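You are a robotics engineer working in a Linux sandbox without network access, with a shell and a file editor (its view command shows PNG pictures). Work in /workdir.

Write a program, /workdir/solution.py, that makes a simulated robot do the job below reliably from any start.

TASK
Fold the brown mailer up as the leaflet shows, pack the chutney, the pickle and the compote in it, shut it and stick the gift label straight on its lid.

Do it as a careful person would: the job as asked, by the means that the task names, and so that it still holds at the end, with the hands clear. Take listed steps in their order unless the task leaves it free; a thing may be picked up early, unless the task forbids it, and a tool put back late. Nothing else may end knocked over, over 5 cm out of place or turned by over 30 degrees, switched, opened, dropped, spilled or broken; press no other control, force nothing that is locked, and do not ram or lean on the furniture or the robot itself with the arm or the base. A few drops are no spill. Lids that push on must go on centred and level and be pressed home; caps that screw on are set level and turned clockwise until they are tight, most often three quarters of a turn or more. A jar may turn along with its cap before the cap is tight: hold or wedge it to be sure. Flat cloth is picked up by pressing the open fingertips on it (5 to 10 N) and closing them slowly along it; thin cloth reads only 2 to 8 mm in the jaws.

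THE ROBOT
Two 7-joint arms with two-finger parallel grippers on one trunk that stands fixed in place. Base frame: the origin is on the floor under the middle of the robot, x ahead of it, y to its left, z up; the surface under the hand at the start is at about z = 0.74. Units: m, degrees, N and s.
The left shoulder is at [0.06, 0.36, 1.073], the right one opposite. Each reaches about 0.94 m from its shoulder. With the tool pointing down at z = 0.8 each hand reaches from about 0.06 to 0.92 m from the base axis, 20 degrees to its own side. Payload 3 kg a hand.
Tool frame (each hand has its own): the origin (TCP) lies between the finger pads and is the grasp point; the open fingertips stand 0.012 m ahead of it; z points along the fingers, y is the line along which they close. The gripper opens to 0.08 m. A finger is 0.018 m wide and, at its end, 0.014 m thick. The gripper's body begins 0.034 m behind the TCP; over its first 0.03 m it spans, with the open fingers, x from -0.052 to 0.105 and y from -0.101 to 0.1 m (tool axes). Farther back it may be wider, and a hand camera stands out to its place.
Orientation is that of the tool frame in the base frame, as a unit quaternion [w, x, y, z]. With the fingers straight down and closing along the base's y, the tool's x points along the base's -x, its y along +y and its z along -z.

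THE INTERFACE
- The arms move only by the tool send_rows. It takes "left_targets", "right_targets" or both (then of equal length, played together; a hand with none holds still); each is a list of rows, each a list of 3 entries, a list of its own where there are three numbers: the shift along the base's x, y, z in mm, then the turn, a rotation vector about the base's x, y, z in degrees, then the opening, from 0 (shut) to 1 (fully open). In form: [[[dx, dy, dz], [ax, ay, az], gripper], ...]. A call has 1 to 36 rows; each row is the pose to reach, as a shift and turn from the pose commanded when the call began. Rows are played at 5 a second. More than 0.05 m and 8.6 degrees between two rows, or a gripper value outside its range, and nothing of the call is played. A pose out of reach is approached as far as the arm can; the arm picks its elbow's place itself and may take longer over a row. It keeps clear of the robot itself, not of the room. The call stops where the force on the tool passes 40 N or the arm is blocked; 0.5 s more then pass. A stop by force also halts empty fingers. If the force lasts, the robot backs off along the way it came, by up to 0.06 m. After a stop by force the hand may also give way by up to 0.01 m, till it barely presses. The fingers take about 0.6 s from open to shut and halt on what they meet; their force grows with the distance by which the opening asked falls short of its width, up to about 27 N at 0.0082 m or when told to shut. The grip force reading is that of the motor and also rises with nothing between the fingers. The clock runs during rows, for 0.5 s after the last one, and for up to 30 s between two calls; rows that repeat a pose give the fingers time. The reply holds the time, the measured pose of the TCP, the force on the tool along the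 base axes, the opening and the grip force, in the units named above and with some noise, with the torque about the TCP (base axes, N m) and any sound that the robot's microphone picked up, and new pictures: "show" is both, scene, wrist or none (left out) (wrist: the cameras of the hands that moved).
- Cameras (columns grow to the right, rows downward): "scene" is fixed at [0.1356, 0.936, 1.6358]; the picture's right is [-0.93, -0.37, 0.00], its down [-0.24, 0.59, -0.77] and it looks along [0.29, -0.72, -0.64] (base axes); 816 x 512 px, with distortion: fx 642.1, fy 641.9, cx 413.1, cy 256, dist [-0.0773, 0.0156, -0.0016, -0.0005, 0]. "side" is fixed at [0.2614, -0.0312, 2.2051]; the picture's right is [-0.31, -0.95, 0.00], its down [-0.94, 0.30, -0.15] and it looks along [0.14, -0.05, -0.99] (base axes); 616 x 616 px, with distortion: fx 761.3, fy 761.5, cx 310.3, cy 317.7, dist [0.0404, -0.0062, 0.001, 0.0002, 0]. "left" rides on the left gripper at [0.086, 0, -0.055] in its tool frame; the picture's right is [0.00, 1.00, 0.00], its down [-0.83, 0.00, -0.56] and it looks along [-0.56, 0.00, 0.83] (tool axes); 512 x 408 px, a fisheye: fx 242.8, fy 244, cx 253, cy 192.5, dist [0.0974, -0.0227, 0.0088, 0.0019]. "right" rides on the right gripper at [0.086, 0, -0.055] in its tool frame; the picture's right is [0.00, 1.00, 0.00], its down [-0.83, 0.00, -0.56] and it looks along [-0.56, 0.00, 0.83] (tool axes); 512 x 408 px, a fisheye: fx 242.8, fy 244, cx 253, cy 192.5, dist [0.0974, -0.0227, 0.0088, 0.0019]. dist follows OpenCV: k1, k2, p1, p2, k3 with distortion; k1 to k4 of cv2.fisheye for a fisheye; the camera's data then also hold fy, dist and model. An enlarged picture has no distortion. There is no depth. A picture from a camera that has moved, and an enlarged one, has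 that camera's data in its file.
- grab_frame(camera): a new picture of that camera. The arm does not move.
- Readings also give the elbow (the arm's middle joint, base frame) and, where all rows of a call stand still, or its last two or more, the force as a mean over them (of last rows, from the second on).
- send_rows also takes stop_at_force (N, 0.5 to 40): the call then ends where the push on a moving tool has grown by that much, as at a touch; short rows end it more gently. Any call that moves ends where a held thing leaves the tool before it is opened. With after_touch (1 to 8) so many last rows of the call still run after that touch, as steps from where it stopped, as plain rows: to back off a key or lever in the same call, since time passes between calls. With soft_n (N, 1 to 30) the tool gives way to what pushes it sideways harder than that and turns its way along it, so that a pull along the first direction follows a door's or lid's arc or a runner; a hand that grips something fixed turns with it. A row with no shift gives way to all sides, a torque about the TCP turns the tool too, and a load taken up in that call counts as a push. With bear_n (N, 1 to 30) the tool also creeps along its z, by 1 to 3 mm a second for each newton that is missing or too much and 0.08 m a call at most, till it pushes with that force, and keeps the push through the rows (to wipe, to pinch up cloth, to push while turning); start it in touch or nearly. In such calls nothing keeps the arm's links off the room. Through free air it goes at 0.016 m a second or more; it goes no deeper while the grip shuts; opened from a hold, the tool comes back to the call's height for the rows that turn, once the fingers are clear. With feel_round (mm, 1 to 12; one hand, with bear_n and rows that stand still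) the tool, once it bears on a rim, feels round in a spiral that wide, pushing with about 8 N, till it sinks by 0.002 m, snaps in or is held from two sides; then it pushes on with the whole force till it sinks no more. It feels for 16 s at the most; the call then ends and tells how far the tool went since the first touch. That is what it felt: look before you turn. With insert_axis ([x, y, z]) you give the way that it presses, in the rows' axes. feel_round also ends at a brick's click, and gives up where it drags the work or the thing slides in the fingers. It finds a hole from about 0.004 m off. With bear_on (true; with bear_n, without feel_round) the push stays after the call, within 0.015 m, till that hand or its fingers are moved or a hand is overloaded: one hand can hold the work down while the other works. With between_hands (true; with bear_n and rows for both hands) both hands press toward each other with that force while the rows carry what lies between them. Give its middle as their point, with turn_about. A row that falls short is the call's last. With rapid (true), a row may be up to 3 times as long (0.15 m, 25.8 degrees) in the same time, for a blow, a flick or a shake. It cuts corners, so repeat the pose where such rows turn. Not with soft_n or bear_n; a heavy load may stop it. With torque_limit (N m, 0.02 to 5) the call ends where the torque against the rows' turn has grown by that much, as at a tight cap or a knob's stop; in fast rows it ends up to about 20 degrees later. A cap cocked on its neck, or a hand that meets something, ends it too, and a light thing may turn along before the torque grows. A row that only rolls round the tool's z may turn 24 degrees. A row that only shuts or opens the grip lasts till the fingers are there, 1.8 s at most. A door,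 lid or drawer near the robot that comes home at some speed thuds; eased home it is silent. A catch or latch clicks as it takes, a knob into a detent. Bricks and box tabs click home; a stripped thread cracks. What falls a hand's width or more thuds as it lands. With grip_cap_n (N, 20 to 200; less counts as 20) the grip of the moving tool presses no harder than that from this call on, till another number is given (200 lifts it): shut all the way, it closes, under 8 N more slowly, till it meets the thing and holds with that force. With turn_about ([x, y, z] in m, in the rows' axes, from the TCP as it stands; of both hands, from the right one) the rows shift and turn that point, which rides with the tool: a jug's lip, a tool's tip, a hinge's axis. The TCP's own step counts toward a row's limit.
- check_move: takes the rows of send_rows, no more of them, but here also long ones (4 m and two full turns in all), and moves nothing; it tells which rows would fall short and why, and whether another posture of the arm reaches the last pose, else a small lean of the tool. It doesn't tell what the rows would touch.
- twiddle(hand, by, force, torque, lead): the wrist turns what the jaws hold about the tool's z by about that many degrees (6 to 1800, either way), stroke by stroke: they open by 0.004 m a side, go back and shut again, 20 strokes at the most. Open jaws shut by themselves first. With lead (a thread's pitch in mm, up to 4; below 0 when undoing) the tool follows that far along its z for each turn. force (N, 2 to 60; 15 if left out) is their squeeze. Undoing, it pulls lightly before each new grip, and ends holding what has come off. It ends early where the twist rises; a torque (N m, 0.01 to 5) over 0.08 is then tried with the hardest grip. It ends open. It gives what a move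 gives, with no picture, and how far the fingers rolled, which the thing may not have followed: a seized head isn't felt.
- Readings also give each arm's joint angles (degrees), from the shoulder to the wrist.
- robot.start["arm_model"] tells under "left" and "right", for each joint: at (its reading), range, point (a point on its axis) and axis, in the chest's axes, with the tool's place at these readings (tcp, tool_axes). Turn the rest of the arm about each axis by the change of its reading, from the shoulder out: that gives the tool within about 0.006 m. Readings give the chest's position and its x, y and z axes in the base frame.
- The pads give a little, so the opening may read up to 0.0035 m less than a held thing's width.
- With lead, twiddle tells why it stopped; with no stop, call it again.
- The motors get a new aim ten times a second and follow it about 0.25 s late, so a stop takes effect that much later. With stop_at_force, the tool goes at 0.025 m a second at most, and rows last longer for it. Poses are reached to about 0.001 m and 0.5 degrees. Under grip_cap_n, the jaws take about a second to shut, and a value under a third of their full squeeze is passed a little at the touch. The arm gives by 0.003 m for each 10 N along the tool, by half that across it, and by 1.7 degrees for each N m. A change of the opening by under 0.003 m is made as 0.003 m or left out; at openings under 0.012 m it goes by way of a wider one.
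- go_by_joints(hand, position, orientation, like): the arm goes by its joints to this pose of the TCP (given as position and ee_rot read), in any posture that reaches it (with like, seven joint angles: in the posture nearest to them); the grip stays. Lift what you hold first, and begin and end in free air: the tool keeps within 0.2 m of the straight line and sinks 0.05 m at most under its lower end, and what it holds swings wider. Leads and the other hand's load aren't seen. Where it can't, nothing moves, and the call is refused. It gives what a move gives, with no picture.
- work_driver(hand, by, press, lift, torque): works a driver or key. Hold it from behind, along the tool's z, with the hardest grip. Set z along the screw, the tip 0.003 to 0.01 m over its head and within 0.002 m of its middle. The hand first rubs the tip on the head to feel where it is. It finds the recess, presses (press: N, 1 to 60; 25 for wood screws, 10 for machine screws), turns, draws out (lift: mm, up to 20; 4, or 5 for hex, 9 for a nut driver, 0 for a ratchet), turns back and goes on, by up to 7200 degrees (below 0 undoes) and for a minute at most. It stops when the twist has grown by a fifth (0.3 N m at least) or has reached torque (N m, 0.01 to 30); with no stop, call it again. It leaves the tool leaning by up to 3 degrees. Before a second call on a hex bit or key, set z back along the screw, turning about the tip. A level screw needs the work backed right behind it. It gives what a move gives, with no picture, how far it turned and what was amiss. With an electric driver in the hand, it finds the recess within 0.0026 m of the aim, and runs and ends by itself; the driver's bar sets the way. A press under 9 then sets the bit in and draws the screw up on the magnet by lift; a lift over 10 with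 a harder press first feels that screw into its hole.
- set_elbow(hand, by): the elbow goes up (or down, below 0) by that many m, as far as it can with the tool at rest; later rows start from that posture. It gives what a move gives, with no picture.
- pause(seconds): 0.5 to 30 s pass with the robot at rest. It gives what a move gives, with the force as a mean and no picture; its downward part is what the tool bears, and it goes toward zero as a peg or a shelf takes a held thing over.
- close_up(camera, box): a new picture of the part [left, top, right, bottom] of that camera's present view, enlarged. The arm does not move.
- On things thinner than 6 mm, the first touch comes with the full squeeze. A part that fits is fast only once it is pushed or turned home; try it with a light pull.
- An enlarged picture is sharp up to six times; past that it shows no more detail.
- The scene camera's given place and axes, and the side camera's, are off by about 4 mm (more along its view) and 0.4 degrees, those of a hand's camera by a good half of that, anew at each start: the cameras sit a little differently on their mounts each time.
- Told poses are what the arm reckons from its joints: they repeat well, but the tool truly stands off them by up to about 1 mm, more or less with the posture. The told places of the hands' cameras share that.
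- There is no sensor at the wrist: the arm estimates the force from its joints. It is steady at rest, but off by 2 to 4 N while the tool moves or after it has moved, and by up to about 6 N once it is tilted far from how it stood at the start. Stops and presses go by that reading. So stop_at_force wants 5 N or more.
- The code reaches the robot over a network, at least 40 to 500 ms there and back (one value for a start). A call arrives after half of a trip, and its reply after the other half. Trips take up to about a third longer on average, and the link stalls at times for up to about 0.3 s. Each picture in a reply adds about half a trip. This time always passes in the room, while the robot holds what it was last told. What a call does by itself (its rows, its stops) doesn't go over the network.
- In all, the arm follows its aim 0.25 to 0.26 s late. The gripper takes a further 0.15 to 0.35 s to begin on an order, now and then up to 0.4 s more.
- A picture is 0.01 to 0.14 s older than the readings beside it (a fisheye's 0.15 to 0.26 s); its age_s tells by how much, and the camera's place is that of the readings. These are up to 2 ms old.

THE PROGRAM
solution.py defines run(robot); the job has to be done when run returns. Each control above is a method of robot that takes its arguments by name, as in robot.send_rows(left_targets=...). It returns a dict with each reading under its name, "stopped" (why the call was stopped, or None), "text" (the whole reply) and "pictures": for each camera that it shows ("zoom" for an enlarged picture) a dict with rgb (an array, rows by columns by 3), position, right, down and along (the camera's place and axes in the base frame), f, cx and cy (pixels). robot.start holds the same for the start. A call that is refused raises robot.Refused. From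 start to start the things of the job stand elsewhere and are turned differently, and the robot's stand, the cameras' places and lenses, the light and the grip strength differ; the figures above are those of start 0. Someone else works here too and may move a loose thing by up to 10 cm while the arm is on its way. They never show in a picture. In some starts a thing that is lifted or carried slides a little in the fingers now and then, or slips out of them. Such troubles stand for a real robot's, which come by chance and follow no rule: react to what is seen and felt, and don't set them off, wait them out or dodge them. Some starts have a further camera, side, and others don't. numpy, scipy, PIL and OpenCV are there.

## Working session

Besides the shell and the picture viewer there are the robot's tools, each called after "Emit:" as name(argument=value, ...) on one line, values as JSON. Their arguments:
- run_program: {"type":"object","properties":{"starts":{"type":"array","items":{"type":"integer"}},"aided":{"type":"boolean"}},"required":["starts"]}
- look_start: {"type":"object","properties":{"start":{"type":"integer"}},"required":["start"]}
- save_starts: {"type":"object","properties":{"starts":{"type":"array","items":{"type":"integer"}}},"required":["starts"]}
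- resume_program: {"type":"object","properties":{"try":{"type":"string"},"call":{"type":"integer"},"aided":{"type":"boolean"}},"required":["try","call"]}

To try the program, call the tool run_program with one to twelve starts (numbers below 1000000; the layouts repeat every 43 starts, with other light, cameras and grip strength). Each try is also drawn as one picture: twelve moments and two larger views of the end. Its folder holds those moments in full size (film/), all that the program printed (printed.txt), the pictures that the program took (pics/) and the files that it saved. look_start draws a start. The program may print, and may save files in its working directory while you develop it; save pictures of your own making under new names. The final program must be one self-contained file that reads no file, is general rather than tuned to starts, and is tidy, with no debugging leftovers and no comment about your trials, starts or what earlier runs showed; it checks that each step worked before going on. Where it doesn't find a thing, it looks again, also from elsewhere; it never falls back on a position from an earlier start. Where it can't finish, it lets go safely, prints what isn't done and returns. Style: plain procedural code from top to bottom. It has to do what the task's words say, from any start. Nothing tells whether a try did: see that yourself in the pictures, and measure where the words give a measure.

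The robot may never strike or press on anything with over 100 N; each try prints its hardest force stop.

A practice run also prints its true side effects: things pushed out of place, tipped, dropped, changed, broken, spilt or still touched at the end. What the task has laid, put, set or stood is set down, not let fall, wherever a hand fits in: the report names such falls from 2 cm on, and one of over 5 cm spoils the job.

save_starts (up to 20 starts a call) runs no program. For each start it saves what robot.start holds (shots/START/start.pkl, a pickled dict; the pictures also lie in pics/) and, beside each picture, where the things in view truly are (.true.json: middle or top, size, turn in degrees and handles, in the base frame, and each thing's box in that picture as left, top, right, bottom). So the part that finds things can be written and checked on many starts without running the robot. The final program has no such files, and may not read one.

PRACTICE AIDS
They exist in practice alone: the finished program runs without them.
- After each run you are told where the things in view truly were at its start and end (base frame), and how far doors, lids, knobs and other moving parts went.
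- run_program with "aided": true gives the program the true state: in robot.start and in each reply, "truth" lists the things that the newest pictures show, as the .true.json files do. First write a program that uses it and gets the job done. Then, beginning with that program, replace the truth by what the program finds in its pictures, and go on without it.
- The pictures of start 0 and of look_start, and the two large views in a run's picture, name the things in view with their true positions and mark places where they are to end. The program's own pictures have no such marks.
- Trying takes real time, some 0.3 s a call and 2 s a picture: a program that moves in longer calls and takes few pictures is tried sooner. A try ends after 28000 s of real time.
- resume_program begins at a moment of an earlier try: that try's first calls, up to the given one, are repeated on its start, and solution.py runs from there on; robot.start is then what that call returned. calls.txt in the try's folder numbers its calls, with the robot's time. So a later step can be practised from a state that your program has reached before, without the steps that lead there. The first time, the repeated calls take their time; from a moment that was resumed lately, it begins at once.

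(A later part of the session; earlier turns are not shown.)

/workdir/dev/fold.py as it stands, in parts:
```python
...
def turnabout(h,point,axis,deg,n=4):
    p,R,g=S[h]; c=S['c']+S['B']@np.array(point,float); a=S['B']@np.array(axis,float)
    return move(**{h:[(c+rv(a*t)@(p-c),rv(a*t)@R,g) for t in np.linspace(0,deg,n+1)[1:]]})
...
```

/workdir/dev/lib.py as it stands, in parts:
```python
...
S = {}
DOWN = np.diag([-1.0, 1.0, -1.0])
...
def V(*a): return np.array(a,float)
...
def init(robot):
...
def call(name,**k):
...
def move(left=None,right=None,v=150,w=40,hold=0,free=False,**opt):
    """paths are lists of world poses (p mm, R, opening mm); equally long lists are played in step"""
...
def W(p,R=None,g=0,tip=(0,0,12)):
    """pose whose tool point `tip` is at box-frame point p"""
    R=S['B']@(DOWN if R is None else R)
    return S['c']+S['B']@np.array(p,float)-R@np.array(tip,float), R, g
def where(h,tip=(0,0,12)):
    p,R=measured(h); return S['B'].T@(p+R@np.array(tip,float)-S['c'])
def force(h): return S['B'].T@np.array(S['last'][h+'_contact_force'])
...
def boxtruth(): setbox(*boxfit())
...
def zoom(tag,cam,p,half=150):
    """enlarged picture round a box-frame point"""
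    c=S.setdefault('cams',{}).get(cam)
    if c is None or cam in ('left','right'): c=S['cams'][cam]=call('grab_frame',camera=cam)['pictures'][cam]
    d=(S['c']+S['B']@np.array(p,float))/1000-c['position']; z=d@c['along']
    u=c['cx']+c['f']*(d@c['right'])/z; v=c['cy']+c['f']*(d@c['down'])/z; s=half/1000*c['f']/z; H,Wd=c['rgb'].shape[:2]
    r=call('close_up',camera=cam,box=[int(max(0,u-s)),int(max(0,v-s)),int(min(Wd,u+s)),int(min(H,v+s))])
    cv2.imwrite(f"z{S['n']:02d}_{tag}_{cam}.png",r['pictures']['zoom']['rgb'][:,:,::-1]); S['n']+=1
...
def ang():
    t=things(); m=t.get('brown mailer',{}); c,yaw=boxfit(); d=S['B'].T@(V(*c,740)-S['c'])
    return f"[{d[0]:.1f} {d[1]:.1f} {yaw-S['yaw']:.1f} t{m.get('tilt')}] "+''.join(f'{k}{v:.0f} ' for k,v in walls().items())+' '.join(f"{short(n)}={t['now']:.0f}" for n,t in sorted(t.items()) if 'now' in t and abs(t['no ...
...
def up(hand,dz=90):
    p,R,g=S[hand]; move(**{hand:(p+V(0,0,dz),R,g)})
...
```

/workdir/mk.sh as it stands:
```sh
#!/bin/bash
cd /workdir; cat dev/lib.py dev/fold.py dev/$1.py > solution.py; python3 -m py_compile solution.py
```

Emit:
resume_program(try="040_start12", call=102, aided=true)

```text
start 12: the program ran to its end; ended at 241 s after 13 calls; force stops 0; side effects: jam box right front ear is still touched; jam box right back ear is still touched; picture: runs/041_start12/film.png
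truly, at the start (base frame, m): brown mailer middle [0.461, -0.05, 0.741], turned -81.0 degrees; chutney middle [0.749, 0.117, 0.762], turned -11.0 degrees; brown mailer inside top [0.465, -0.05, 0.743], turned -81.0 degrees; pickle middle [0.563, 0.342, 0.762], turned -173.0 degrees; compote middle [0.644, 0.242, 0.762], turned -111.0 degrees; gift label middle [0.583, -0.459, 0.815], turned -76.0 degrees; brown mailer left inner wall middle [0.426, 0.165, 0.742], turned to 0.0 degrees (shut 90.0, open 0.0); brown mailer left back ear middle [0.538, 0.099, 0.742], turned to 0.0 degrees (shut 90.0, open 0.0); brown mailer left wall top middle [0.432, 0.128, 0.742], turned to 0.0 degrees (shut 90.0, open 0.0); brown mailer left outer wall middle [0.438, 0.091, 0.742], turned to 0.0 degrees (shut 90.0, open 0.0); brown mailer right wall top middle [0.491, -0.229, 0.742], turned to 0.0 degrees (shut 90.0, open 0.0); brown mailer right outer wall middle [0.485, -0.191, 0.742], turned to 0.0 degrees (shut 90.0, open 0.0); brown mailer right inner wall middle [0.497, -0.265, 0.742], turned to 0.0 degrees (shut 90.0, open 0.0); brown mailer left lid wing middle [0.64, 0.104, 0.742], turned to 0.0 degrees (shut 90.0, open 0.0); brown mailer right front ear middle [0.385, -0.2, 0.741], turned to 0.0 degrees (shut 90.0, open 0.0); brown mailer right back ear middle [0.582, -0.167, 0.742], turned to 0.0 degrees (shut 90.0, open 0.0)
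truly, at the end (base frame, m): brown mailer middle [0.461, -0.052, 0.741], turned -79.0 degrees; chutney middle [0.749, 0.118, 0.762], turned -11.0 degrees; brown mailer inside top [0.465, -0.051, 0.743], turned -79.0 degrees; pickle middle [0.563, 0.342, 0.762], turned -173.0 degrees; compote middle [0.644, 0.242, 0.762], turned -111.0 degrees; gift label middle [0.583, -0.459, 0.815], turned -76.0 degrees; brown mailer left wall top middle [0.439, 0.056, 0.813], turned to 45.8 degrees (shut 90.0, open 0.0); brown mailer right back ear middle [0.516, -0.146, 0.774], turned to 92.9 degrees (shut 90.0, open 0.0); brown mailer right front ear middle [0.446, -0.162, 0.775], turned to 88.5 degrees (shut 90.0, open 0.0); brown mailer left lid wing middle [0.501, 0.081, 0.877], turned to -1.5 degrees (shut 90.0, open 0.0); brown mailer left inner wall middle [0.444, 0.031, 0.791], turned to 93.0 degrees (shut 90.0, open 0.0); brown mailer right outer wall middle [0.488, -0.192, 0.742], turned to 0.4 degrees (shut 90.0, open 0.0); brown mailer left outer wall middle [0.439, 0.056, 0.776], turned to 86.5 degrees (shut 90.0, open 0.0); brown mailer right lid wing middle [0.548, -0.16, 0.877], turned to -0.9 degrees (shut 90.0, open 0.0); brown mailer left front ear middle [0.405, 0.044, 0.775], turned to 89.7 degrees (shut 90.0, open 0.0); brown mailer left back ear middle [0.475, 0.058, 0.774], turned to 89.5 degrees (shut 90.0, open 0.0)
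truly, parts that move: brown mailer left inner wall turns from 90 (shut) to 0 (open) degrees: 0 at the start, 0 to 140.7 on the way, 93 at the end; brown mailer left back ear turns from 90 (shut) to 0 (open) degrees: 0 at the start, 0 to 90.2 on the way, 89.5 at the end; brown mailer left wall top turns from 90 (shut) to 0 (open) degrees: 0 at the start, -2.7 to 68.1 on the way, 45.8 at the end; brown mailer left outer wall turns from 90 (shut) to 0 (open) degrees: 0 at the start, 0 to 90.5 on the way, 86.5 at the end; brown mailer right wall top turns from 90 (shut) to 0 (open) degrees: 0 at the start, 0 to 0.5 on the way, 0.5 at the end; brown mailer right outer wall turns from 90 (shut) to 0 (open) degrees: 0 at the start, 0 to 0.7 on the way, 0.4 at the end; brown mailer right inner wall turns from 90 (shut) to 0 (open) degrees: 0 at the start, 0 to 26.6 on the way, 26.6 at the end; brown mailer left lid wing turns from 90 (shut) to 0 (open) degrees: 0 at the start, -4.5 to 1.2 on the way, -1.5 at the end
resume match 0.48989794855659907
[0.0 0.0 0.0 t0] B91 F91 L90 liw=132 low=90 lwt=33 rbe=93 [ 1.7  1.3 18.8]
0 29 [ 1.9 -0.8  3.7] [  1.2 105.1  30.8] 0.0102 19.6 [0.0 0.0 0.0 t0] B91 F91 L90 liw=126 low=90 lwt=50 rbe=93
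0 25 [-0.3  3.2 14.2] [  1.1 105.8  30.1] 0.009 27.7 [0.0 0.0 0.0 t0] B91 F91 L90 liw=123 low=90 lwt=57 rbe=93
0 21 [-2.5  5.6 25.2] [  1.1 105.8  29.9] 0.009 27.4 [0.0 0.0 0.0 t0] B91 F91 L90 liw=121 low=90 lwt=59 rbe=93
0 18 [-5.2 11.3 34.7] [  1.1 105.7  29.7] 0.009 27.7 [0.0 0.0 0.0 t0] B91 F91 L90 liw=120 low=90 lwt=60 rbe=93
9 18 [-0.5 -0.5 -0.3] [  1.5 105.2  28.9] 0.0102 6.1 [0.0 0.0 0.0 t0] B91 F91 L90 liw=123 low=90 lwt=55 rbe=93
0 18 [-3.7 11.1 30.7] [  1.6 105.7  28.5] 0.009 30.6 [0.0 0.0 0.0 t0] B91 F91 L90 liw=121 low=90 lwt=59 rbe=93
9 18 [-3.2  6.5 26.2] [  1.8 105.8  27.8] 0.0093 8.7 [0.0 0.0 0.0 t0] B91 F91 L90 liw=112 low=90 lwt=68 rbe=93
0 18 [-5.6  8.9 27.3] [  2.  105.8  27.8] 0.009 30.1 [0.0 0.0 0.0 t0] B91 F91 L90 liw=112 low=90 lwt=68 rbe=93
time_s: 236.1
left_position: [0.4413, 0.0521, 0.7798]
left_ee_rot: [0.004, -0.099, 0.995, -0.001]
left_contact_force: [-7.2, 7.6, 27.3]
left_mean force: [-7.28, 7.62, 27.33]
left_torque: [0.17, -0.39, -0.04]
left_opening: 0.009
left_grasp_force: 30.1
left_joint angles: [78.7, 30.8, -33.9, 135.0, 42.8, 24.4, 20.0]
left_elbow: [0.148, 0.1531, 1.3091]
right_position: [0.4865, -0.1553, 0.8146]
right_ee_rot: [-0.482, 0.493, 0.6, 0.407]
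right_contact_force: [2.6, 1.4, 17.7]
right_mean force: [2.52, 1.48, 17.67]
right_torque: [0.02, -0.13, 0.0]
right_opening: 0.0474
right_grasp_force: 1.0
right_joint angles: [-27.4, 39.7, 29.6, 129.6, 66.8, 65.4, 19.8]
right_elbow: [0.307, -0.4419, 1.27]
left joints allow a turn about the tool's z of: [300.0, -110.0]
chest position: [-0.0009, 0.0002, 1.073]
chest axes: [[1.0, 0.0, 0.0008], [0.0, 1.0, -0.0002], [-0.0008, 0.0002, 1.0]]
open [0.7 -0.1 -0.2 t0] B91 F91 L90 liw=103 low=90 lwt=58 rbe=93
end [0.7 -0.1 -0.2 t0] B91 F91 L90 liw=93 low=86 lwt=46 rbe=93 rfe=88
```

```bash
cd /workdir && cat > dev/e20.py <<'E'
def run(robot):
    init(robot); call('grab_frame',camera='side'); boxtruth(); print(ang(),force('right'))
    h='left'; sg=1
    def rep(t): print(t,force(h),where(h),S['last'][h+'_opening'],S['last'][h+'_grasp_force'],ang())
    move(**{h:W((0,105,30),DOWN,0)},v=60,hold=3); rep('sq')
    move(**{h:W((0,105,21),DOWN,10)},v=60,hold=3); rep('p')
    for g in (10,10,10,10,12,12,9,9,9):
        f=force(h); p,R,_=S[h]; d=V(f[0]/6,f[1]/5,np.clip((f[2]-36)/3.3,-3,3))
        r=move(**{h:(p+S['B']@d,R,g)},v=30,hold=3); rep(g)
        if r['stopped']: break
    zoom('b','right',(0,100,30),80)
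    p,R,_=S[h]; move(**{h:(p,R,40)},hold=3); print('open',ang()); up(h); print('end',ang())
E
./mk.sh e20
```

```text
(no output)
```

Emit:
resume_program(try="040_start12", call=102, aided=true)

```text
start 12: the program ran to its end; ended at 245 s after 16 calls; force stops 0; side effects: jam box right front ear is still touched; jam box right back ear is still touched; picture: runs/042_start12/film.png
truly, at the start (base frame, m): brown mailer middle [0.461, -0.05, 0.741], turned -81.0 degrees; chutney middle [0.749, 0.117, 0.762], turned -11.0 degrees; brown mailer inside top [0.465, -0.05, 0.743], turned -81.0 degrees; pickle middle [0.563, 0.342, 0.762], turned -173.0 degrees; compote middle [0.644, 0.242, 0.762], turned -111.0 degrees; gift label middle [0.583, -0.459, 0.815], turned -76.0 degrees; brown mailer left inner wall middle [0.426, 0.165, 0.742], turned to 0.0 degrees (shut 90.0, open 0.0); brown mailer left back ear middle [0.538, 0.099, 0.742], turned to 0.0 degrees (shut 90.0, open 0.0); brown mailer left wall top middle [0.432, 0.128, 0.742], turned to 0.0 degrees (shut 90.0, open 0.0); brown mailer left outer wall middle [0.438, 0.091, 0.742], turned to 0.0 degrees (shut 90.0, open 0.0); brown mailer right wall top middle [0.491, -0.229, 0.742], turned to 0.0 degrees (shut 90.0, open 0.0); brown mailer right outer wall middle [0.485, -0.191, 0.742], turned to 0.0 degrees (shut 90.0, open 0.0); brown mailer right inner wall middle [0.497, -0.265, 0.742], turned to 0.0 degrees (shut 90.0, open 0.0); brown mailer left lid wing middle [0.64, 0.104, 0.742], turned to 0.0 degrees (shut 90.0, open 0.0); brown mailer right front ear middle [0.385, -0.2, 0.741], turned to 0.0 degrees (shut 90.0, open 0.0); brown mailer right back ear middle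 [0.582, -0.167, 0.742], turned to 0.0 degrees (shut 90.0, open 0.0)
truly, at the end (base frame, m): brown mailer middle [0.46, -0.052, 0.741], turned -79.0 degrees; chutney middle [0.749, 0.118, 0.762], turned -11.0 degrees; brown mailer inside top [0.464, -0.051, 0.743], turned -79.0 degrees; pickle middle [0.563, 0.342, 0.762], turned -173.0 degrees; compote middle [0.644, 0.242, 0.762], turned -111.0 degrees; gift label middle [0.583, -0.459, 0.815], turned -76.0 degrees; brown mailer left wall top middle [0.438, 0.056, 0.813], turned to 48.0 degrees (shut 90.0, open 0.0); brown mailer right back ear middle [0.515, -0.146, 0.774], turned to 92.7 degrees (shut 90.0, open 0.0); brown mailer right front ear middle [0.445, -0.162, 0.775], turned to 88.7 degrees (shut 90.0, open 0.0); brown mailer left inner wall middle [0.443, 0.031, 0.79], turned to 92.2 degrees (shut 90.0, open 0.0); brown mailer left lid wing middle [0.5, 0.082, 0.877], turned to -1.5 degrees (shut 90.0, open 0.0); brown mailer left outer wall middle [0.438, 0.057, 0.776], turned to 86.8 degrees (shut 90.0, open 0.0); brown mailer right outer wall middle [0.488, -0.192, 0.742], turned to 0.3 degrees (shut 90.0, open 0.0); brown mailer right lid wing middle [0.548, -0.159, 0.877], turned to -0.9 degrees (shut 90.0, open 0.0); brown mailer left front ear middle [0.404, 0.044, 0.775], turned to 89.5 degrees (shut 90.0, open 0.0); brown mailer left back ear middle [0.474, 0.059, 0.774], turned to 89.5 degrees (shut 90.0, open 0.0)
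truly, parts that move: brown mailer left inner wall turns from 90 (shut) to 0 (open) degrees: 0 at the start, 0 to 132.4 on the way, 92.2 at the end; brown mailer left back ear turns from 90 (shut) to 0 (open) degrees: 0 at the start, 0 to 89.7 on the way, 89.5 at the end; brown mailer left wall top turns from 90 (shut) to 0 (open) degrees: 0 at the start, 0 to 69.9 on the way, 48 at the end; brown mailer left outer wall turns from 90 (shut) to 0 (open) degrees: 0 at the start, 0 to 90.5 on the way, 86.8 at the end; brown mailer right wall top turns from 90 (shut) to 0 (open) degrees: 0 at the start, 0 to 0.5 on the way, 0.5 at the end; brown mailer right outer wall turns from 90 (shut) to 0 (open) degrees: 0 at the start, 0 to 0.4 on the way, 0.3 at the end; brown mailer right inner wall turns from 90 (shut) to 0 (open) degrees: 0 at the start, 0 to 0 on the way, 0 at the end; brown mailer left lid wing turns from 90 (shut) to 0 (open) degrees: 0 at the start, -2.7 to 0 on the way, -1.5 at the end
resume match 0.48989794855659907
[0.0 0.0 0.0 t0] B91 F91 L90 liw=132 llw=-3 low=90 lwt=33 rbe=93 [ 1.7  1.3 18.8]
sq [0.8 0.6 3.2] [  1.2 105.   31.1] 0.0105 19.5 [0.0 0.0 0.0 t0] B91 F91 L90 liw=126 llw=-3 low=90 lwt=50 rbe=93
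p [-3.7  2.9 19.8] [  0.8 104.7  28. ] 0.0117 4.3 [0.0 0.0 0.0 t0] B91 F91 L90 liw=111 low=90 lwt=66 rbe=93
10 [-3.7  3.5 26.8] [  0.8 104.8  27.6] 0.012 5.0 [0.0 0.0 0.0 t0] B91 F91 L90 liw=107 low=90 lwt=69 rbe=93
10 [-2.8  2.6 32.4] [  0.8 104.8  27.6] 0.012 4.6 [0.0 0.0 0.0 t0] B91 F91 L90 liw=107 low=90 lwt=70 rbe=93
10 [-1.4  1.1 34.1] [  0.8 104.8  27.6] 0.012 4.6 [0.0 0.0 0.0 t0] B91 F91 L90 liw=107 low=90 lwt=70 rbe=93
10 [-1.8  2.1 37.3] [  0.8 104.8  27.5] 0.012 5.3 [0.0 0.0 0.0 t0] B91 F91 L90 liw=107 low=90 lwt=70 rbe=93
12 [-1.5  3.  36.4] [  0.3 105.2  27.4] 0.0111 2.1 [0.0 0.0 0.0 t0] B91 F91 L90 liw=108 low=90 lwt=70 rbe=93
12 [-1.6  3.2 36.2] [  0.3 105.2  27.4] 0.0111 2.5 [0.0 0.0 0.0 t0] B91 F91 L90 liw=108 low=90 lwt=70 rbe=93
9 [-0.7 -0.9 36.3] [  0.4 105.3  27.4] 0.0108 8.8 [0.0 0.0 0.0 t0] B91 F91 L90 liw=108 low=90 lwt=70 rbe=93
9 [-0.7 -0.9 36.3] [  0.4 105.3  27.4] 0.0108 8.6 [0.0 0.0 0.0 t0] B91 F91 L90 liw=108 low=90 lwt=70 rbe=93
9 [ 1.2 -0.  33.4] [  0.4 105.3  27.4] 0.0108 8.8 [0.0 0.0 0.0 t0] B91 F91 L90 liw=108 low=90 lwt=70 rbe=93
open [-0.2 0.0 -0.1 t0] B91 F91 L90 liw=102 low=90 lwt=59 rbe=93
end [-0.2 0.4 -0.2 t0] B91 F91 L90 liw=92 low=87 lwt=48 rbe=93
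```

```bash
cd /workdir && sed -i 's/W((0,105,21),DOWN,10)/W((0,105,22),DOWN,7)/; s/for g in (10,10,10,10,12,12,9,9,9)/for g in (7,7,7,7,0,9,9,0,9)/' dev/e20.py && ./mk.sh e20
```

```text
(no output)
```

Emit:
resume_program(try="040_start12", call=102, aided=true)

```text
start 12: the program ran to its end; ended at 239 s after 13 calls; force stops 1, the hardest at 40 N; side effects: jam box right front ear is still touched; jam box right back ear is still touched; picture: runs/043_start12/film.png
truly, at the start (base frame, m): brown mailer middle [0.461, -0.05, 0.741], turned -81.0 degrees; chutney middle [0.749, 0.117, 0.762], turned -11.0 degrees; brown mailer inside top [0.465, -0.05, 0.743], turned -81.0 degrees; pickle middle [0.563, 0.342, 0.762], turned -173.0 degrees; compote middle [0.644, 0.242, 0.762], turned -111.0 degrees; gift label middle [0.583, -0.459, 0.815], turned -76.0 degrees; brown mailer left inner wall middle [0.426, 0.165, 0.742], turned to 0.0 degrees (shut 90.0, open 0.0); brown mailer left back ear middle [0.538, 0.099, 0.742], turned to 0.0 degrees (shut 90.0, open 0.0); brown mailer left wall top middle [0.432, 0.128, 0.742], turned to 0.0 degrees (shut 90.0, open 0.0); brown mailer left outer wall middle [0.438, 0.091, 0.742], turned to 0.0 degrees (shut 90.0, open 0.0); brown mailer right wall top middle [0.491, -0.229, 0.742], turned to 0.0 degrees (shut 90.0, open 0.0); brown mailer right outer wall middle [0.485, -0.191, 0.742], turned to 0.0 degrees (shut 90.0, open 0.0); brown mailer right inner wall middle [0.497, -0.265, 0.742], turned to 0.0 degrees (shut 90.0, open 0.0); brown mailer left lid wing middle [0.64, 0.104, 0.742], turned to 0.0 degrees (shut 90.0, open 0.0); brown mailer right front ear middle [0.385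, -0.2, 0.741], turned to 0.0 degrees (shut 90.0, open 0.0); brown mailer right back ear middle [0.582, -0.167, 0.742], turned to 0.0 degrees (shut 90.0, open 0.0)
truly, at the end (base frame, m): brown mailer middle [0.46, -0.051, 0.741], turned -79.0 degrees; chutney middle [0.749, 0.118, 0.762], turned -11.0 degrees; brown mailer inside top [0.464, -0.05, 0.743], turned -79.0 degrees; pickle middle [0.563, 0.342, 0.762], turned -173.0 degrees; compote middle [0.644, 0.242, 0.762], turned -111.0 degrees; gift label middle [0.583, -0.459, 0.815], turned -76.0 degrees; brown mailer right back ear middle [0.517, -0.146, 0.775], turned to 90.2 degrees (shut 90.0, open 0.0); brown mailer right front ear middle [0.445, -0.162, 0.775], turned to 87.0 degrees (shut 90.0, open 0.0); brown mailer left inner wall middle [0.437, 0.066, 0.812], turned to 77.4 degrees (shut 90.0, open 0.0); brown mailer left lid wing middle [0.503, 0.083, 0.877], turned to -1.5 degrees (shut 90.0, open 0.0); brown mailer right outer wall middle [0.489, -0.191, 0.742], turned to 0.4 degrees (shut 90.0, open 0.0); brown mailer left wall top middle [0.43, 0.098, 0.799], turned to 34.7 degrees (shut 90.0, open 0.0); brown mailer right lid wing middle [0.551, -0.158, 0.877], turned to -0.9 degrees (shut 90.0, open 0.0); brown mailer left back ear middle [0.475, 0.06, 0.775], turned to 89.0 degrees (shut 90.0, open 0.0); brown mailer left front ear middle [0.404, 0.045, 0.775], turned to 89.4 degrees (shut 90.0, open 0.0); brown mailer right wall top middle [0.496, -0.228, 0.742], turned to 0.5 degrees (shut 90.0, open 0.0)
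truly, parts that move: brown mailer left inner wall turns from 90 (shut) to 0 (open) degrees: 0 at the start, 0 to 132.4 on the way, 77.4 at the end; brown mailer left back ear turns from 90 (shut) to 0 (open) degrees: 0 at the start, 0 to 89.8 on the way, 89 at the end; brown mailer left wall top turns from 90 (shut) to 0 (open) degrees: 0 at the start, 0 to 66.3 on the way, 34.7 at the end; brown mailer left outer wall turns from 90 (shut) to 0 (open) degrees: 0 at the start, 0 to 90.5 on the way, 88.7 at the end; brown mailer right wall top turns from 90 (shut) to 0 (open) degrees: 0 at the start, 0 to 0.5 on the way, 0.5 at the end; brown mailer right outer wall turns from 90 (shut) to 0 (open) degrees: 0 at the start, 0 to 0.4 on the way, 0.4 at the end; brown mailer right inner wall turns from 90 (shut) to 0 (open) degrees: 0 at the start, 0 to 0 on the way, 0 at the end; brown mailer left lid wing turns from 90 (shut) to 0 (open) degrees: 0 at the start, -2.7 to 0 on the way, -1.5 at the end
resume match 0.48989794855659907
[0.0 0.0 0.0 t0] B91 F91 L90 liw=132 llw=-3 low=90 lwt=33 rbe=93 [ 1.7  1.3 18.8]
sq [0.9 0.5 3.5] [  1.2 105.   31.2] 0.0105 19.5 [0.0 0.0 0.0 t0] B91 F91 L90 liw=126 llw=-3 low=90 lwt=50 rbe=93
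p [-3.6  3.9 19.2] [  1.2 105.3  28.9] 0.0099 10.9 [0.0 0.0 0.0 t0] B91 F91 L90 liw=122 llw=-2 low=90 lwt=55 rbe=93
7 [-2.   5.1 26.8] [  1.3 105.4  28.7] 0.0099 10.3 [0.0 0.0 0.0 t0] B91 F91 L90 liw=121 llw=-2 low=90 lwt=57 rbe=93
7 [-2.4  2.5 31.4] [  1.3 105.6  28.6] 0.0096 10.3 [0.0 0.0 0.0 t0] B91 F91 L90 liw=120 llw=-2 low=90 lwt=58 rbe=93
7 [-1.2  1.3 36.1] [  1.3 105.6  28.5] 0.0096 10.2 [0.0 0.0 0.0 t0] B91 F91 L90 liw=120 llw=-2 low=90 lwt=59 rbe=93
7 [-1.1  1.2 36.2] [  1.3 105.6  28.5] 0.0096 9.9 [0.0 0.0 0.0 t0] B91 F91 L90 liw=119 llw=-2 low=90 lwt=59 rbe=93
0 [-0.7  2.3 36. ] [  1.3 105.8  28.4] 0.009 29.9 [0.0 0.0 0.0 t0] B91 F91 L90 liw=119 llw=-2 low=90 lwt=60 rbe=93
  STOP stopped in row 3 (left hand): the force on the tool passed its limit at 40 N (the readings
9 [0.2 0.8 2.6] [  1.3 106.1  27.9] 0.0096 1.9 [0.2 0.4 0.1 t0] B91 F90 L89 liw=113 low=90 lwt=66 rfe=88
open [0.2 0.4 0.1 t0] B91 F90 L89 liw=106 low=89 lwt=52 rfe=88
end [0.2 1.4 0.0 t0] B90 F89 L89 liw=77 lwt=35 rfe=87
```

```bash
cd /workdir && cat > dev/e20.py <<'E'
def run(robot):
    init(robot); call('grab_frame',camera='side'); boxtruth(); print(ang(),force('right'))
    h='left'; sg=1
    def rep(t): print(t,force(h),where(h),S['last'][h+'_opening'],S['last'][h+'_grasp_force'],ang())
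    move(**{h:W((0,105,30),DOWN,0)},v=60,hold=3); rep('sq')
    move(**{h:W((0,105,24),DOWN,12)},v=60,hold=3); rep('p')
    p,R,_=S[h]; move(**{h:(p,R,20)},hold=3); rep('o')
    turnabout(h,(0,105,75),(sg,0,0),6.5,2); rep('t')
    for t in (0,0,0,0,1,1):
        f=force(h); p,R,g=S[h]; d=V(f[0]/6,0,np.clip((f[2]-35)/3.3,-2,3))
        r=move(**{h:(p+S['B']@d,R,g)},v=30,hold=1)
        if t: turnabout(h,(0,105,75),(sg,0,0),t,1)
        rep(t)
        if r['stopped']: break
    zoom('b','right',(0,100,30),80)
    p,R,_=S[h]; move(**{h:(p,R,40)},hold=3); print('open',ang()); up(h); print('end',ang())
E
./mk.sh e20
```

```text
(no output)
```

Emit:
resume_program(try="040_start12", call=102, aided=true)

```text
start 12: the program ran to its end; ended at 242 s after 17 calls; force stops 0; side effects: jam box right front ear is still touched; jam box right back ear is still touched; picture: runs/044_start12/film.png
truly, at the start (base frame, m): brown mailer middle [0.461, -0.05, 0.741], turned -81.0 degrees; chutney middle [0.749, 0.117, 0.762], turned -11.0 degrees; brown mailer inside top [0.465, -0.05, 0.743], turned -81.0 degrees; pickle middle [0.563, 0.342, 0.762], turned -173.0 degrees; compote middle [0.644, 0.242, 0.762], turned -111.0 degrees; gift label middle [0.583, -0.459, 0.815], turned -76.0 degrees; brown mailer left inner wall middle [0.426, 0.165, 0.742], turned to 0.0 degrees (shut 90.0, open 0.0); brown mailer left back ear middle [0.538, 0.099, 0.742], turned to 0.0 degrees (shut 90.0, open 0.0); brown mailer left wall top middle [0.432, 0.128, 0.742], turned to 0.0 degrees (shut 90.0, open 0.0); brown mailer left outer wall middle [0.438, 0.091, 0.742], turned to 0.0 degrees (shut 90.0, open 0.0); brown mailer right wall top middle [0.491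, -0.229, 0.742], turned to 0.0 degrees (shut 90.0, open 0.0); brown mailer right outer wall middle [0.485, -0.191, 0.742], turned to 0.0 degrees (shut 90.0, open 0.0); brown mailer right inner wall middle [0.497, -0.265, 0.742], turned to 0.0 degrees (shut 90.0, open 0.0); brown mailer left lid wing middle [0.64, 0.104, 0.742], turned to 0.0 degrees (shut 90.0, open 0.0); brown mailer right front ear middle [0.385, -0.2, 0.741], turned to 0.0 degrees (shut 90.0, open 0.0); brown mailer right back ear middle [0.582, -0.167, 0.742], turned to 0.0 degrees (shut 90.0, open 0.0)
truly, at the end (base frame, m): brown mailer middle [0.46, -0.051, 0.741], turned -79.0 degrees; chutney middle [0.749, 0.118, 0.762], turned -11.0 degrees; brown mailer inside top [0.464, -0.05, 0.743], turned -79.0 degrees; pickle middle [0.563, 0.342, 0.762], turned -173.0 degrees; compote middle [0.644, 0.242, 0.762], turned -111.0 degrees; gift label middle [0.583, -0.459, 0.815], turned -76.0 degrees; brown mailer left wall top middle [0.438, 0.058, 0.813], turned to 43.5 degrees (shut 90.0, open 0.0); brown mailer right back ear middle [0.515, -0.146, 0.774], turned to 92.6 degrees (shut 90.0, open 0.0); brown mailer right front ear middle [0.445, -0.162, 0.775], turned to 88.5 degrees (shut 90.0, open 0.0); brown mailer left inner wall middle [0.444, 0.03, 0.794], turned to 90.1 degrees (shut 90.0, open 0.0); brown mailer left lid wing middle [0.5, 0.082, 0.877], turned to -1.7 degrees (shut 90.0, open 0.0); brown mailer left outer wall middle [0.438, 0.058, 0.776], turned to 85.2 degrees (shut 90.0, open 0.0); brown mailer right outer wall middle [0.488, -0.191, 0.742], turned to 0.4 degrees (shut 90.0, open 0.0); brown mailer right lid wing middle [0.548, -0.159, 0.877], turned to -0.9 degrees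 (shut 90.0, open 0.0); brown mailer left front ear middle [0.404, 0.045, 0.775], turned to 89.5 degrees (shut 90.0, open 0.0); brown mailer left back ear middle [0.474, 0.059, 0.774], turned to 89.5 degrees (shut 90.0, open 0.0)
truly, parts that move: brown mailer left inner wall turns from 90 (shut) to 0 (open) degrees: 0 at the start, 0 to 132.4 on the way, 90.1 at the end; brown mailer left back ear turns from 90 (shut) to 0 (open) degrees: 0 at the start, 0 to 89.9 on the way, 89.5 at the end; brown mailer left wall top turns from 90 (shut) to 0 (open) degrees: 0 at the start, 0 to 69.5 on the way, 43.5 at the end; brown mailer left outer wall turns from 90 (shut) to 0 (open) degrees: 0 at the start, 0 to 90.5 on the way, 85.2 at the end; brown mailer right wall top turns from 90 (shut) to 0 (open) degrees: 0 at the start, 0 to 0.5 on the way, 0.5 at the end; brown mailer right outer wall turns from 90 (shut) to 0 (open) degrees: 0 at the start, 0 to 0.4 on the way, 0.4 at the end; brown mailer right inner wall turns from 90 (shut) to 0 (open) degrees: 0 at the start, 0 to 0 on the way, 0 at the end; brown mailer left lid wing turns from 90 (shut) to 0 (open) degrees: 0 at the start, -2.7 to 0 on the way, -1.7 at the end
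resume match 0.48989794855659907
[0.0 0.0 0.0 t0] B91 F91 L90 liw=132 llw=-3 low=90 lwt=33 rbe=93 [ 1.7  1.3 18.8]
sq [1.8 0.4 3.2] [  1.1 105.   31.1] 0.0105 19.1 [0.0 0.0 0.0 t0] B91 F91 L90 liw=126 llw=-3 low=90 lwt=50 rbe=93
p [-2.   2.7 14.1] [  0.5 105.6  28.9] 0.0093 20.5 [0.0 0.0 0.0 t0] B91 F91 L90 liw=124 llw=-2 low=90 lwt=54 rbe=93
o [-1.5  0.   1.2] [  0.7 105.1  29.3] 0.0201 0.5 [0.0 0.0 0.0 t0] B91 F91 L90 liw=120 llw=-2 low=90 lwt=50 rbe=93
t [-3.3  0.5 12.4] [  1.1 109.3  29.1] 0.0204 0.6 [0.0 0.0 0.0 t0] B91 F91 L90 liw=122 llw=-2 low=90 lwt=54 rbe=93
0 [-1.7 -1.1 16.4] [  1.  109.1  28.9] 0.0201 0.0 [0.0 0.0 0.0 t0] B91 F91 L90 liw=120 llw=-2 low=90 lwt=56 rbe=93
0 [-0.4 -0.2 19.4] [  1.  108.6  27.9] 0.0201 0.5 [0.0 0.0 0.0 t0] B91 F91 L90 liw=108 low=90 lwt=68 rbe=93
0 [-3.9  2.5 25.7] [  1.1 108.7  27.8] 0.0201 0.2 [0.0 0.0 0.0 t0] B91 F91 L90 liw=107 low=90 lwt=69 rbe=93
0 [-1.1  3.  30.4] [  1.1 108.7  27.8] 0.0201 0.2 [0.0 0.0 0.0 t0] B91 F91 L90 liw=107 low=90 lwt=69 rbe=93
1 [-1.7  2.4 32.8] [  1.1 109.1  27.8] 0.0207 2.2 [0.0 0.0 0.0 t0] B91 F91 L90 liw=107 low=90 lwt=70 rbe=93
1 [-1.4  1.7 33.8] [  0.9 109.6  28.2] 0.021 3.1 [0.0 0.0 0.0 t0] B91 F91 L90 liw=107 low=90 lwt=70 rbe=93
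open [0.0 0.0 0.0 t0] B91 F91 L90 liw=106 low=89 lwt=58 rbe=93
end [-0.1 1.1 -0.2 t0] B91 F90 L90 liw=90 llw=-2 low=85 lwt=44 rbe=93 rfe=88
```

```bash
cd /workdir && cat > dev/e20.py <<'E'
def run(robot):
    init(robot); call('grab_frame',camera='side'); boxtruth(); print(ang(),force('right'))
    h='left'; sg=1
    def rep(t): print(t,force(h),where(h),S['last'][h+'_opening'],S['last'][h+'_grasp_force'],ang())
    move(**{h:W((0,105,28),DOWN,20)},v=60,hold=1); rep('sq')
    move(**{h:W((0,105,22),DOWN,20)},v=30,hold=1); rep('p')
    for t,n in ((6,25),(2,25),(2,25),(2,25),(2,25),(-2,30),(-2,35),(0,35)):
        turnabout(h,(0,105,75),(sg,0,0),t,2)
        f=force(h); p,R,g=S[h]; d=V(f[0]/6,0,np.clip((f[2]-n)/3.3,-3,3))
        r=move(**{h:(p+S['B']@d,R,g)},v=30,hold=1)
        rep(t)
        if r['stopped']: break
    zoom('b','right',(0,100,30),80)
    p,R,_=S[h]; move(**{h:(p,R,40)},hold=3); print('open',ang()); up(h); print('end',ang())
E
./mk.sh e20
```

```text
(no output)
```

Emit:
resume_program(try="040_start12", call=102, aided=true)

```text
start 12: the program ran to its end; ended at 246 s after 23 calls; force stops 0; side effects: jam box right front ear is still touched; jam box right back ear is still touched; picture: runs/045_start12/film.png
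truly, at the start (base frame, m): brown mailer middle [0.461, -0.05, 0.741], turned -81.0 degrees; chutney middle [0.749, 0.117, 0.762], turned -11.0 degrees; brown mailer inside top [0.465, -0.05, 0.743], turned -81.0 degrees; pickle middle [0.563, 0.342, 0.762], turned -173.0 degrees; compote middle [0.644, 0.242, 0.762], turned -111.0 degrees; gift label middle [0.583, -0.459, 0.815], turned -76.0 degrees; brown mailer left inner wall middle [0.426, 0.165, 0.742], turned to 0.0 degrees (shut 90.0, open 0.0); brown mailer left back ear middle [0.538, 0.099, 0.742], turned to 0.0 degrees (shut 90.0, open 0.0); brown mailer left wall top middle [0.432, 0.128, 0.742], turned to 0.0 degrees (shut 90.0, open 0.0); brown mailer left outer wall middle [0.438, 0.091, 0.742], turned to 0.0 degrees (shut 90.0, open 0.0); brown mailer right wall top middle [0.491, -0.229, 0.742], turned to 0.0 degrees (shut 90.0, open 0.0); brown mailer right outer wall middle [0.485, -0.191, 0.742], turned to 0.0 degrees (shut 90.0, open 0.0); brown mailer right inner wall middle [0.497, -0.265, 0.742], turned to 0.0 degrees (shut 90.0, open 0.0); brown mailer left lid wing middle [0.64, 0.104, 0.742], turned to 0.0 degrees (shut 90.0, open 0.0); brown mailer right front ear middle [0.385, -0.2, 0.741], turned to 0.0 degrees (shut 90.0, open 0.0); brown mailer right back ear middle [0.582, -0.167, 0.742], turned to 0.0 degrees (shut 90.0, open 0.0)
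truly, at the end (base frame, m): brown mailer middle [0.46, -0.051, 0.741], turned -79.0 degrees; chutney middle [0.749, 0.118, 0.762], turned -11.0 degrees; brown mailer inside top [0.464, -0.05, 0.743], turned -79.0 degrees; pickle middle [0.563, 0.342, 0.762], turned -173.0 degrees; compote middle [0.644, 0.242, 0.762], turned -111.0 degrees; gift label middle [0.583, -0.459, 0.815], turned -76.0 degrees; brown mailer left inner wall middle [0.437, 0.065, 0.81], turned to 77.2 degrees (shut 90.0, open 0.0); brown mailer right back ear middle [0.515, -0.146, 0.774], turned to 92.2 degrees (shut 90.0, open 0.0); brown mailer right front ear middle [0.445, -0.162, 0.775], turned to 88.1 degrees (shut 90.0, open 0.0); brown mailer left lid wing middle [0.499, 0.082, 0.876], turned to -1.5 degrees (shut 90.0, open 0.0); brown mailer left wall top middle [0.431, 0.097, 0.799], turned to 38.8 degrees (shut 90.0, open 0.0); brown mailer right outer wall middle [0.488, -0.191, 0.742], turned to 0.4 degrees (shut 90.0, open 0.0); brown mailer right lid wing middle [0.546, -0.159, 0.877], turned to -0.9 degrees (shut 90.0, open 0.0); brown mailer left front ear middle [0.404, 0.045, 0.775], turned to 89.5 degrees (shut 90.0, open 0.0); brown mailer left outer wall middle [0.435, 0.076, 0.769], turned to 51.5 degrees (shut 90.0, open 0.0); brown mailer left back ear middle [0.474, 0.059, 0.774], turned to 89.4 degrees (shut 90.0, open 0.0)
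truly, parts that move: brown mailer left inner wall turns from 90 (shut) to 0 (open) degrees: 0 at the start, 0 to 132.4 on the way, 77.2 at the end; brown mailer left back ear turns from 90 (shut) to 0 (open) degrees: 0 at the start, 0 to 89.6 on the way, 89.4 at the end; brown mailer left wall top turns from 90 (shut) to 0 (open) degrees: 0 at the start, 0 to 69.6 on the way, 38.8 at the end; brown mailer left outer wall turns from 90 (shut) to 0 (open) degrees: 0 at the start, 0 to 90.5 on the way, 51.5 at the end; brown mailer right wall top turns from 90 (shut) to 0 (open) degrees: 0 at the start, 0 to 0.5 on the way, 0.5 at the end; brown mailer right outer wall turns from 90 (shut) to 0 (open) degrees: 0 at the start, 0 to 0.4 on the way, 0.4 at the end; brown mailer right inner wall turns from 90 (shut) to 0 (open) degrees: 0 at the start, 0 to 0 on the way, 0 at the end; brown mailer left lid wing turns from 90 (shut) to 0 (open) degrees: 0 at the start, -2.7 to 0 on the way, -1.5 at the end
resume match 0.48989794855659907
[0.0 0.0 0.0 t0] B91 F91 L90 liw=132 llw=-3 low=90 lwt=33 rbe=93 [ 1.7  1.3 18.8]
sq [-0.4 -3.2  6. ] [  0.8 102.8  30.7] 0.0204 1.8 [0.0 0.0 0.0 t0] B91 F91 L90 liw=131 llw=-2 low=90 lwt=35 rbe=93
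p [-2.6 -2.3 20. ] [  0.8 102.8  30.2] 0.0204 2.0 [0.0 0.0 0.0 t0] B91 F91 L90 liw=130 llw=-3 low=90 lwt=37 rbe=93
6 [-1.2 -4.4 21.7] [  1.  106.6  29.6] 0.0204 2.3 [0.0 0.0 0.0 t0] B91 F91 L90 liw=125 llw=-3 low=90 lwt=47 rbe=93
2 [-2.5 -4.3 24.3] [  0.7 107.8  28.8] 0.0201 0.1 [0.1 0.2 -0.0 t0] B91 F91 L90 liw=120 llw=-2 low=90 lwt=55 rbe=93
2 [ 1.1 -6.  22.5] [  0.8 109.   28.5] 0.0201 0.3 [0.1 0.2 -0.0 t0] B91 F91 L90 liw=114 llw=-2 low=90 lwt=62 rbe=93
2 [-2.1 -7.5 24.2] [  1.2 110.5  28.1] 0.0201 0.7 [0.1 0.5 -0.0 t0] B91 F91 L90 liw=110 low=90 lwt=69 rbe=93
2 [-0.3 -8.4 23.1] [  0.8 111.5  28.4] 0.021 4.0 [0.1 0.5 -0.0 t0] B91 F91 L90 liw=110 low=90 lwt=69 rbe=93
-2 [-1.4 -5.8 30.9] [  1.2 110.5  27.9] 0.0198 0.2 [0.1 0.5 -0.0 t0] B91 F91 L90 liw=110 low=90 lwt=69 rbe=93
-2 [ 0.2 -4.7 32.9] [  1.1 108.9  27.6] 0.0198 0.0 [0.1 0.5 -0.0 t0] B91 F91 L90 liw=109 low=90 lwt=70 rbe=93
0 [-0.4 -4.2 35.9] [  1.  108.7  27.6] 0.0198 0.1 [0.1 0.5 -0.0 t0] B91 F91 L90 liw=109 low=90 lwt=70 rbe=93
open [-0.1 0.5 -0.1 t0] B91 F91 L90 liw=106 low=89 lwt=58 rbe=93 rfe=88
end [-0.1 1.1 -0.2 t0] B92 F90 L91 liw=77 low=52 lwt=39 rfe=88
```

```bash
cd /workdir && python3 - <<'E'
s=open('dev/e20.py').read()
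s=s.replace("    move(**{h:W((0,105,28),DOWN,20)}","    p,R,g=S['right']; move(right=(p,R,g+6),hold=3); print(force('right'),ang())\n    move(**{h:W((0,105,28),DOWN,20)}")
s=s.replace("((6,25),(2,25),(2,25),(2,25),(2,25),(-2,30),(-2,35),(0,35))","((6,25),(2,25),(2,25),(2,25),(-2,30),(0,35),(0,35))")
open('dev/e20.py','w').write(s)
E
./mk.sh e20
```

```text
(no output)
```

Emit:
resume_program(try="040_start12", call=102, aided=true)

```text
start 12: the program ran to its end; ended at 247 s after 22 calls; force stops 0; side effects: jam box right front ear is still touched; jam box right back ear is still touched; picture: runs/046_start12/film.png
truly, at the start (base frame, m): brown mailer middle [0.461, -0.05, 0.741], turned -81.0 degrees; chutney middle [0.749, 0.117, 0.762], turned -11.0 degrees; brown mailer inside top [0.465, -0.05, 0.743], turned -81.0 degrees; pickle middle [0.563, 0.342, 0.762], turned -173.0 degrees; compote middle [0.644, 0.242, 0.762], turned -111.0 degrees; gift label middle [0.583, -0.459, 0.815], turned -76.0 degrees; brown mailer left inner wall middle [0.426, 0.165, 0.742], turned to 0.0 degrees (shut 90.0, open 0.0); brown mailer left back ear middle [0.538, 0.099, 0.742], turned to 0.0 degrees (shut 90.0, open 0.0); brown mailer left wall top middle [0.432, 0.128, 0.742], turned to 0.0 degrees (shut 90.0, open 0.0); brown mailer left outer wall middle [0.438, 0.091, 0.742], turned to 0.0 degrees (shut 90.0, open 0.0); brown mailer right wall top middle [0.491, -0.229, 0.742], turned to 0.0 degrees (shut 90.0, open 0.0); brown mailer right outer wall middle [0.485, -0.191, 0.742], turned to 0.0 degrees (shut 90.0, open 0.0); brown mailer right inner wall middle [0.497, -0.265, 0.742], turned to 0.0 degrees (shut 90.0, open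 0.0); brown mailer left lid wing middle [0.64, 0.104, 0.742], turned to 0.0 degrees (shut 90.0, open 0.0); brown mailer right front ear middle [0.385, -0.2, 0.741], turned to 0.0 degrees (shut 90.0, open 0.0); brown mailer right back ear middle [0.582, -0.167, 0.742], turned to 0.0 degrees (shut 90.0, open 0.0)
truly, at the end (base frame, m): brown mailer middle [0.459, -0.045, 0.743], turned -79.0 degrees; chutney middle [0.749, 0.118, 0.762], turned -11.0 degrees; brown mailer inside top [0.462, -0.044, 0.745], turned -79.0 degrees; pickle middle [0.563, 0.342, 0.762], turned -173.0 degrees; compote middle [0.644, 0.242, 0.762], turned -111.0 degrees; gift label middle [0.583, -0.459, 0.815], turned -76.0 degrees; brown mailer left inner wall middle [0.436, 0.07, 0.814], turned to 77.4 degrees (shut 90.0, open 0.0); brown mailer right back ear middle [0.518, -0.146, 0.776], turned to 80.2 degrees (shut 90.0, open 0.0); brown mailer right front ear middle [0.443, -0.16, 0.776], turned to 80.4 degrees (shut 90.0, open 0.0); brown mailer left wall top middle [0.429, 0.103, 0.803], turned to 37.6 degrees (shut 90.0, open 0.0); brown mailer right outer wall middle [0.486, -0.185, 0.742], turned to 1.0 degrees (shut 90.0, open 0.0); brown mailer left lid wing middle [0.509, 0.088, 0.88], turned to -1.5 degrees (shut 90.0, open 0.0); brown mailer left front ear middle [0.401, 0.051, 0.779], turned to 89.0 degrees (shut 90.0, open 0.0); brown mailer left back ear middle [0.476, 0.066, 0.78], turned to 88.3 degrees (shut 90.0, open 0.0); brown mailer left outer wall middle [0.433, 0.082, 0.773], turned to 51.5 degrees (shut 90.0, open 0.0); brown mailer right lid wing middle [0.556, -0.153, 0.876], turned to -0.9 degrees (shut 90.0, open 0.0)
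truly, parts that move: brown mailer left inner wall turns from 90 (shut) to 0 (open) degrees: 0 at the start, 0 to 132.4 on the way, 77.4 at the end; brown mailer left back ear turns from 90 (shut) to 0 (open) degrees: 0 at the start, 0 to 89.6 on the way, 88.3 at the end; brown mailer left wall top turns from 90 (shut) to 0 (open) degrees: 0 at the start, 0 to 71.7 on the way, 37.6 at the end; brown mailer left outer wall turns from 90 (shut) to 0 (open) degrees: 0 at the start, 0 to 90.5 on the way, 51.5 at the end; brown mailer right wall top turns from 90 (shut) to 0 (open) degrees: 0 at the start, 0 to 0.5 on the way, 0.5 at the end; brown mailer right outer wall turns from 90 (shut) to 0 (open) degrees: 0 at the start, 0 to 1 on the way, 1 at the end; brown mailer right inner wall turns from 90 (shut) to 0 (open) degrees: 0 at the start, 0 to 26.6 on the way, 26.6 at the end; brown mailer left lid wing turns from 90 (shut) to 0 (open) degrees: 0 at the start, -2.6 to 0 on the way, -1.5 at the end
resume match 0.48989794855659907
[0.0 0.0 0.0 t0] B91 F91 L90 liw=132 llw=-3 low=90 lwt=33 rbe=93 [ 1.7  1.3 18.8]
[1.2 0.2 2.4] [-0.1 1.1 -0.2 t0] B91 F91 L90 liw=128 llw=-2 low=90 lwt=40 rfe=88
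sq [ 0.3 -1.1  5.7] [  0.8 104.2  30.3] 0.0204 1.6 [0.1 2.1 -0.2 t0] B90 F90 L89 liw=130 low=90 lwt=36 rfe=86
p [-2.4  0.4 20.6] [  1.  103.4  29.7] 0.0201 0.5 [0.1 2.1 -0.2 t0] B89 F89 L89 liw=124 low=90 lwt=42 rfe=86
6 [-1.2 -3.3 18.1] [  0.9 107.4  27.9] 0.0201 0.6 [0.1 2.1 -0.2 t0] B89 F89 L88 liw=107 low=90 lwt=65 rfe=86
2 [-1.8 -2.1 23.9] [  1.1 108.7  27.6] 0.0198 0.0 [0.1 2.1 -0.2 t0] B89 F89 L88 liw=102 low=90 lwt=72 rbe=88 rfe=86
2 [-3.2 -3.1 25.3] [  1.1 109.7  27.7] 0.021 3.8 [0.1 2.1 -0.2 t0] B89 F89 L88 liw=103 low=90 lwt=71 rbe=88 rfe=86
2 [ 0.4 -5.2 25.3] [  0.9 110.3  27.5] 0.0213 4.7 [0.1 2.6 -0.3 t0] B88 F89 L88 liw=104 low=90 lwt=71 rbe=88 rfe=86 riw=27
-2 [-1.7 -3.8 29.5] [  1.  109.6  27.4] 0.0198 0.2 [0.1 2.6 -0.3 t0] B88 F89 L88 liw=104 low=90 lwt=71 rbe=87 rfe=85 riw=27
0 [ 0.6 -2.9 34.6] [  1.  109.5  27.4] 0.0198 0.4 [0.2 2.8 -0.3 t0] B88 F89 L88 liw=104 low=90 lwt=71 rbe=87 rfe=85 riw=27
0 [ 1.2 -2.8 34.4] [  1.  109.5  27.4] 0.0198 0.6 [0.2 2.8 -0.3 t0] B88 F89 L88 liw=104 low=90 lwt=71 rbe=87 rfe=85 riw=27
open [0.3 3.0 -0.2 t0] B88 F89 L87 liw=104 low=89 lwt=58 rbe=86 rfe=85
end [0.2 7.5 -0.2 t1] B87 F88 L86 lbe=88 liw=77 low=52 lwt=38 rbe=80 rfe=80
```

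```bash
cd /workdir && python3 - <<'E'
import cv2,glob,numpy as np
o=[]
for r in ('045','041','046'):
    f=glob.glob(f'runs/{r}_start12/z00*')[0]; im=cv2.imread(f); im=((im/255.)**0.55*255).astype('uint8'); im=cv2.resize(im,None,fx=1.3,fy=1.3); o.append(im)
cv2.imwrite('view/m.png',np.hstack(o)); print(o[0].shape)
E
```

```text
(666, 666, 3)
```

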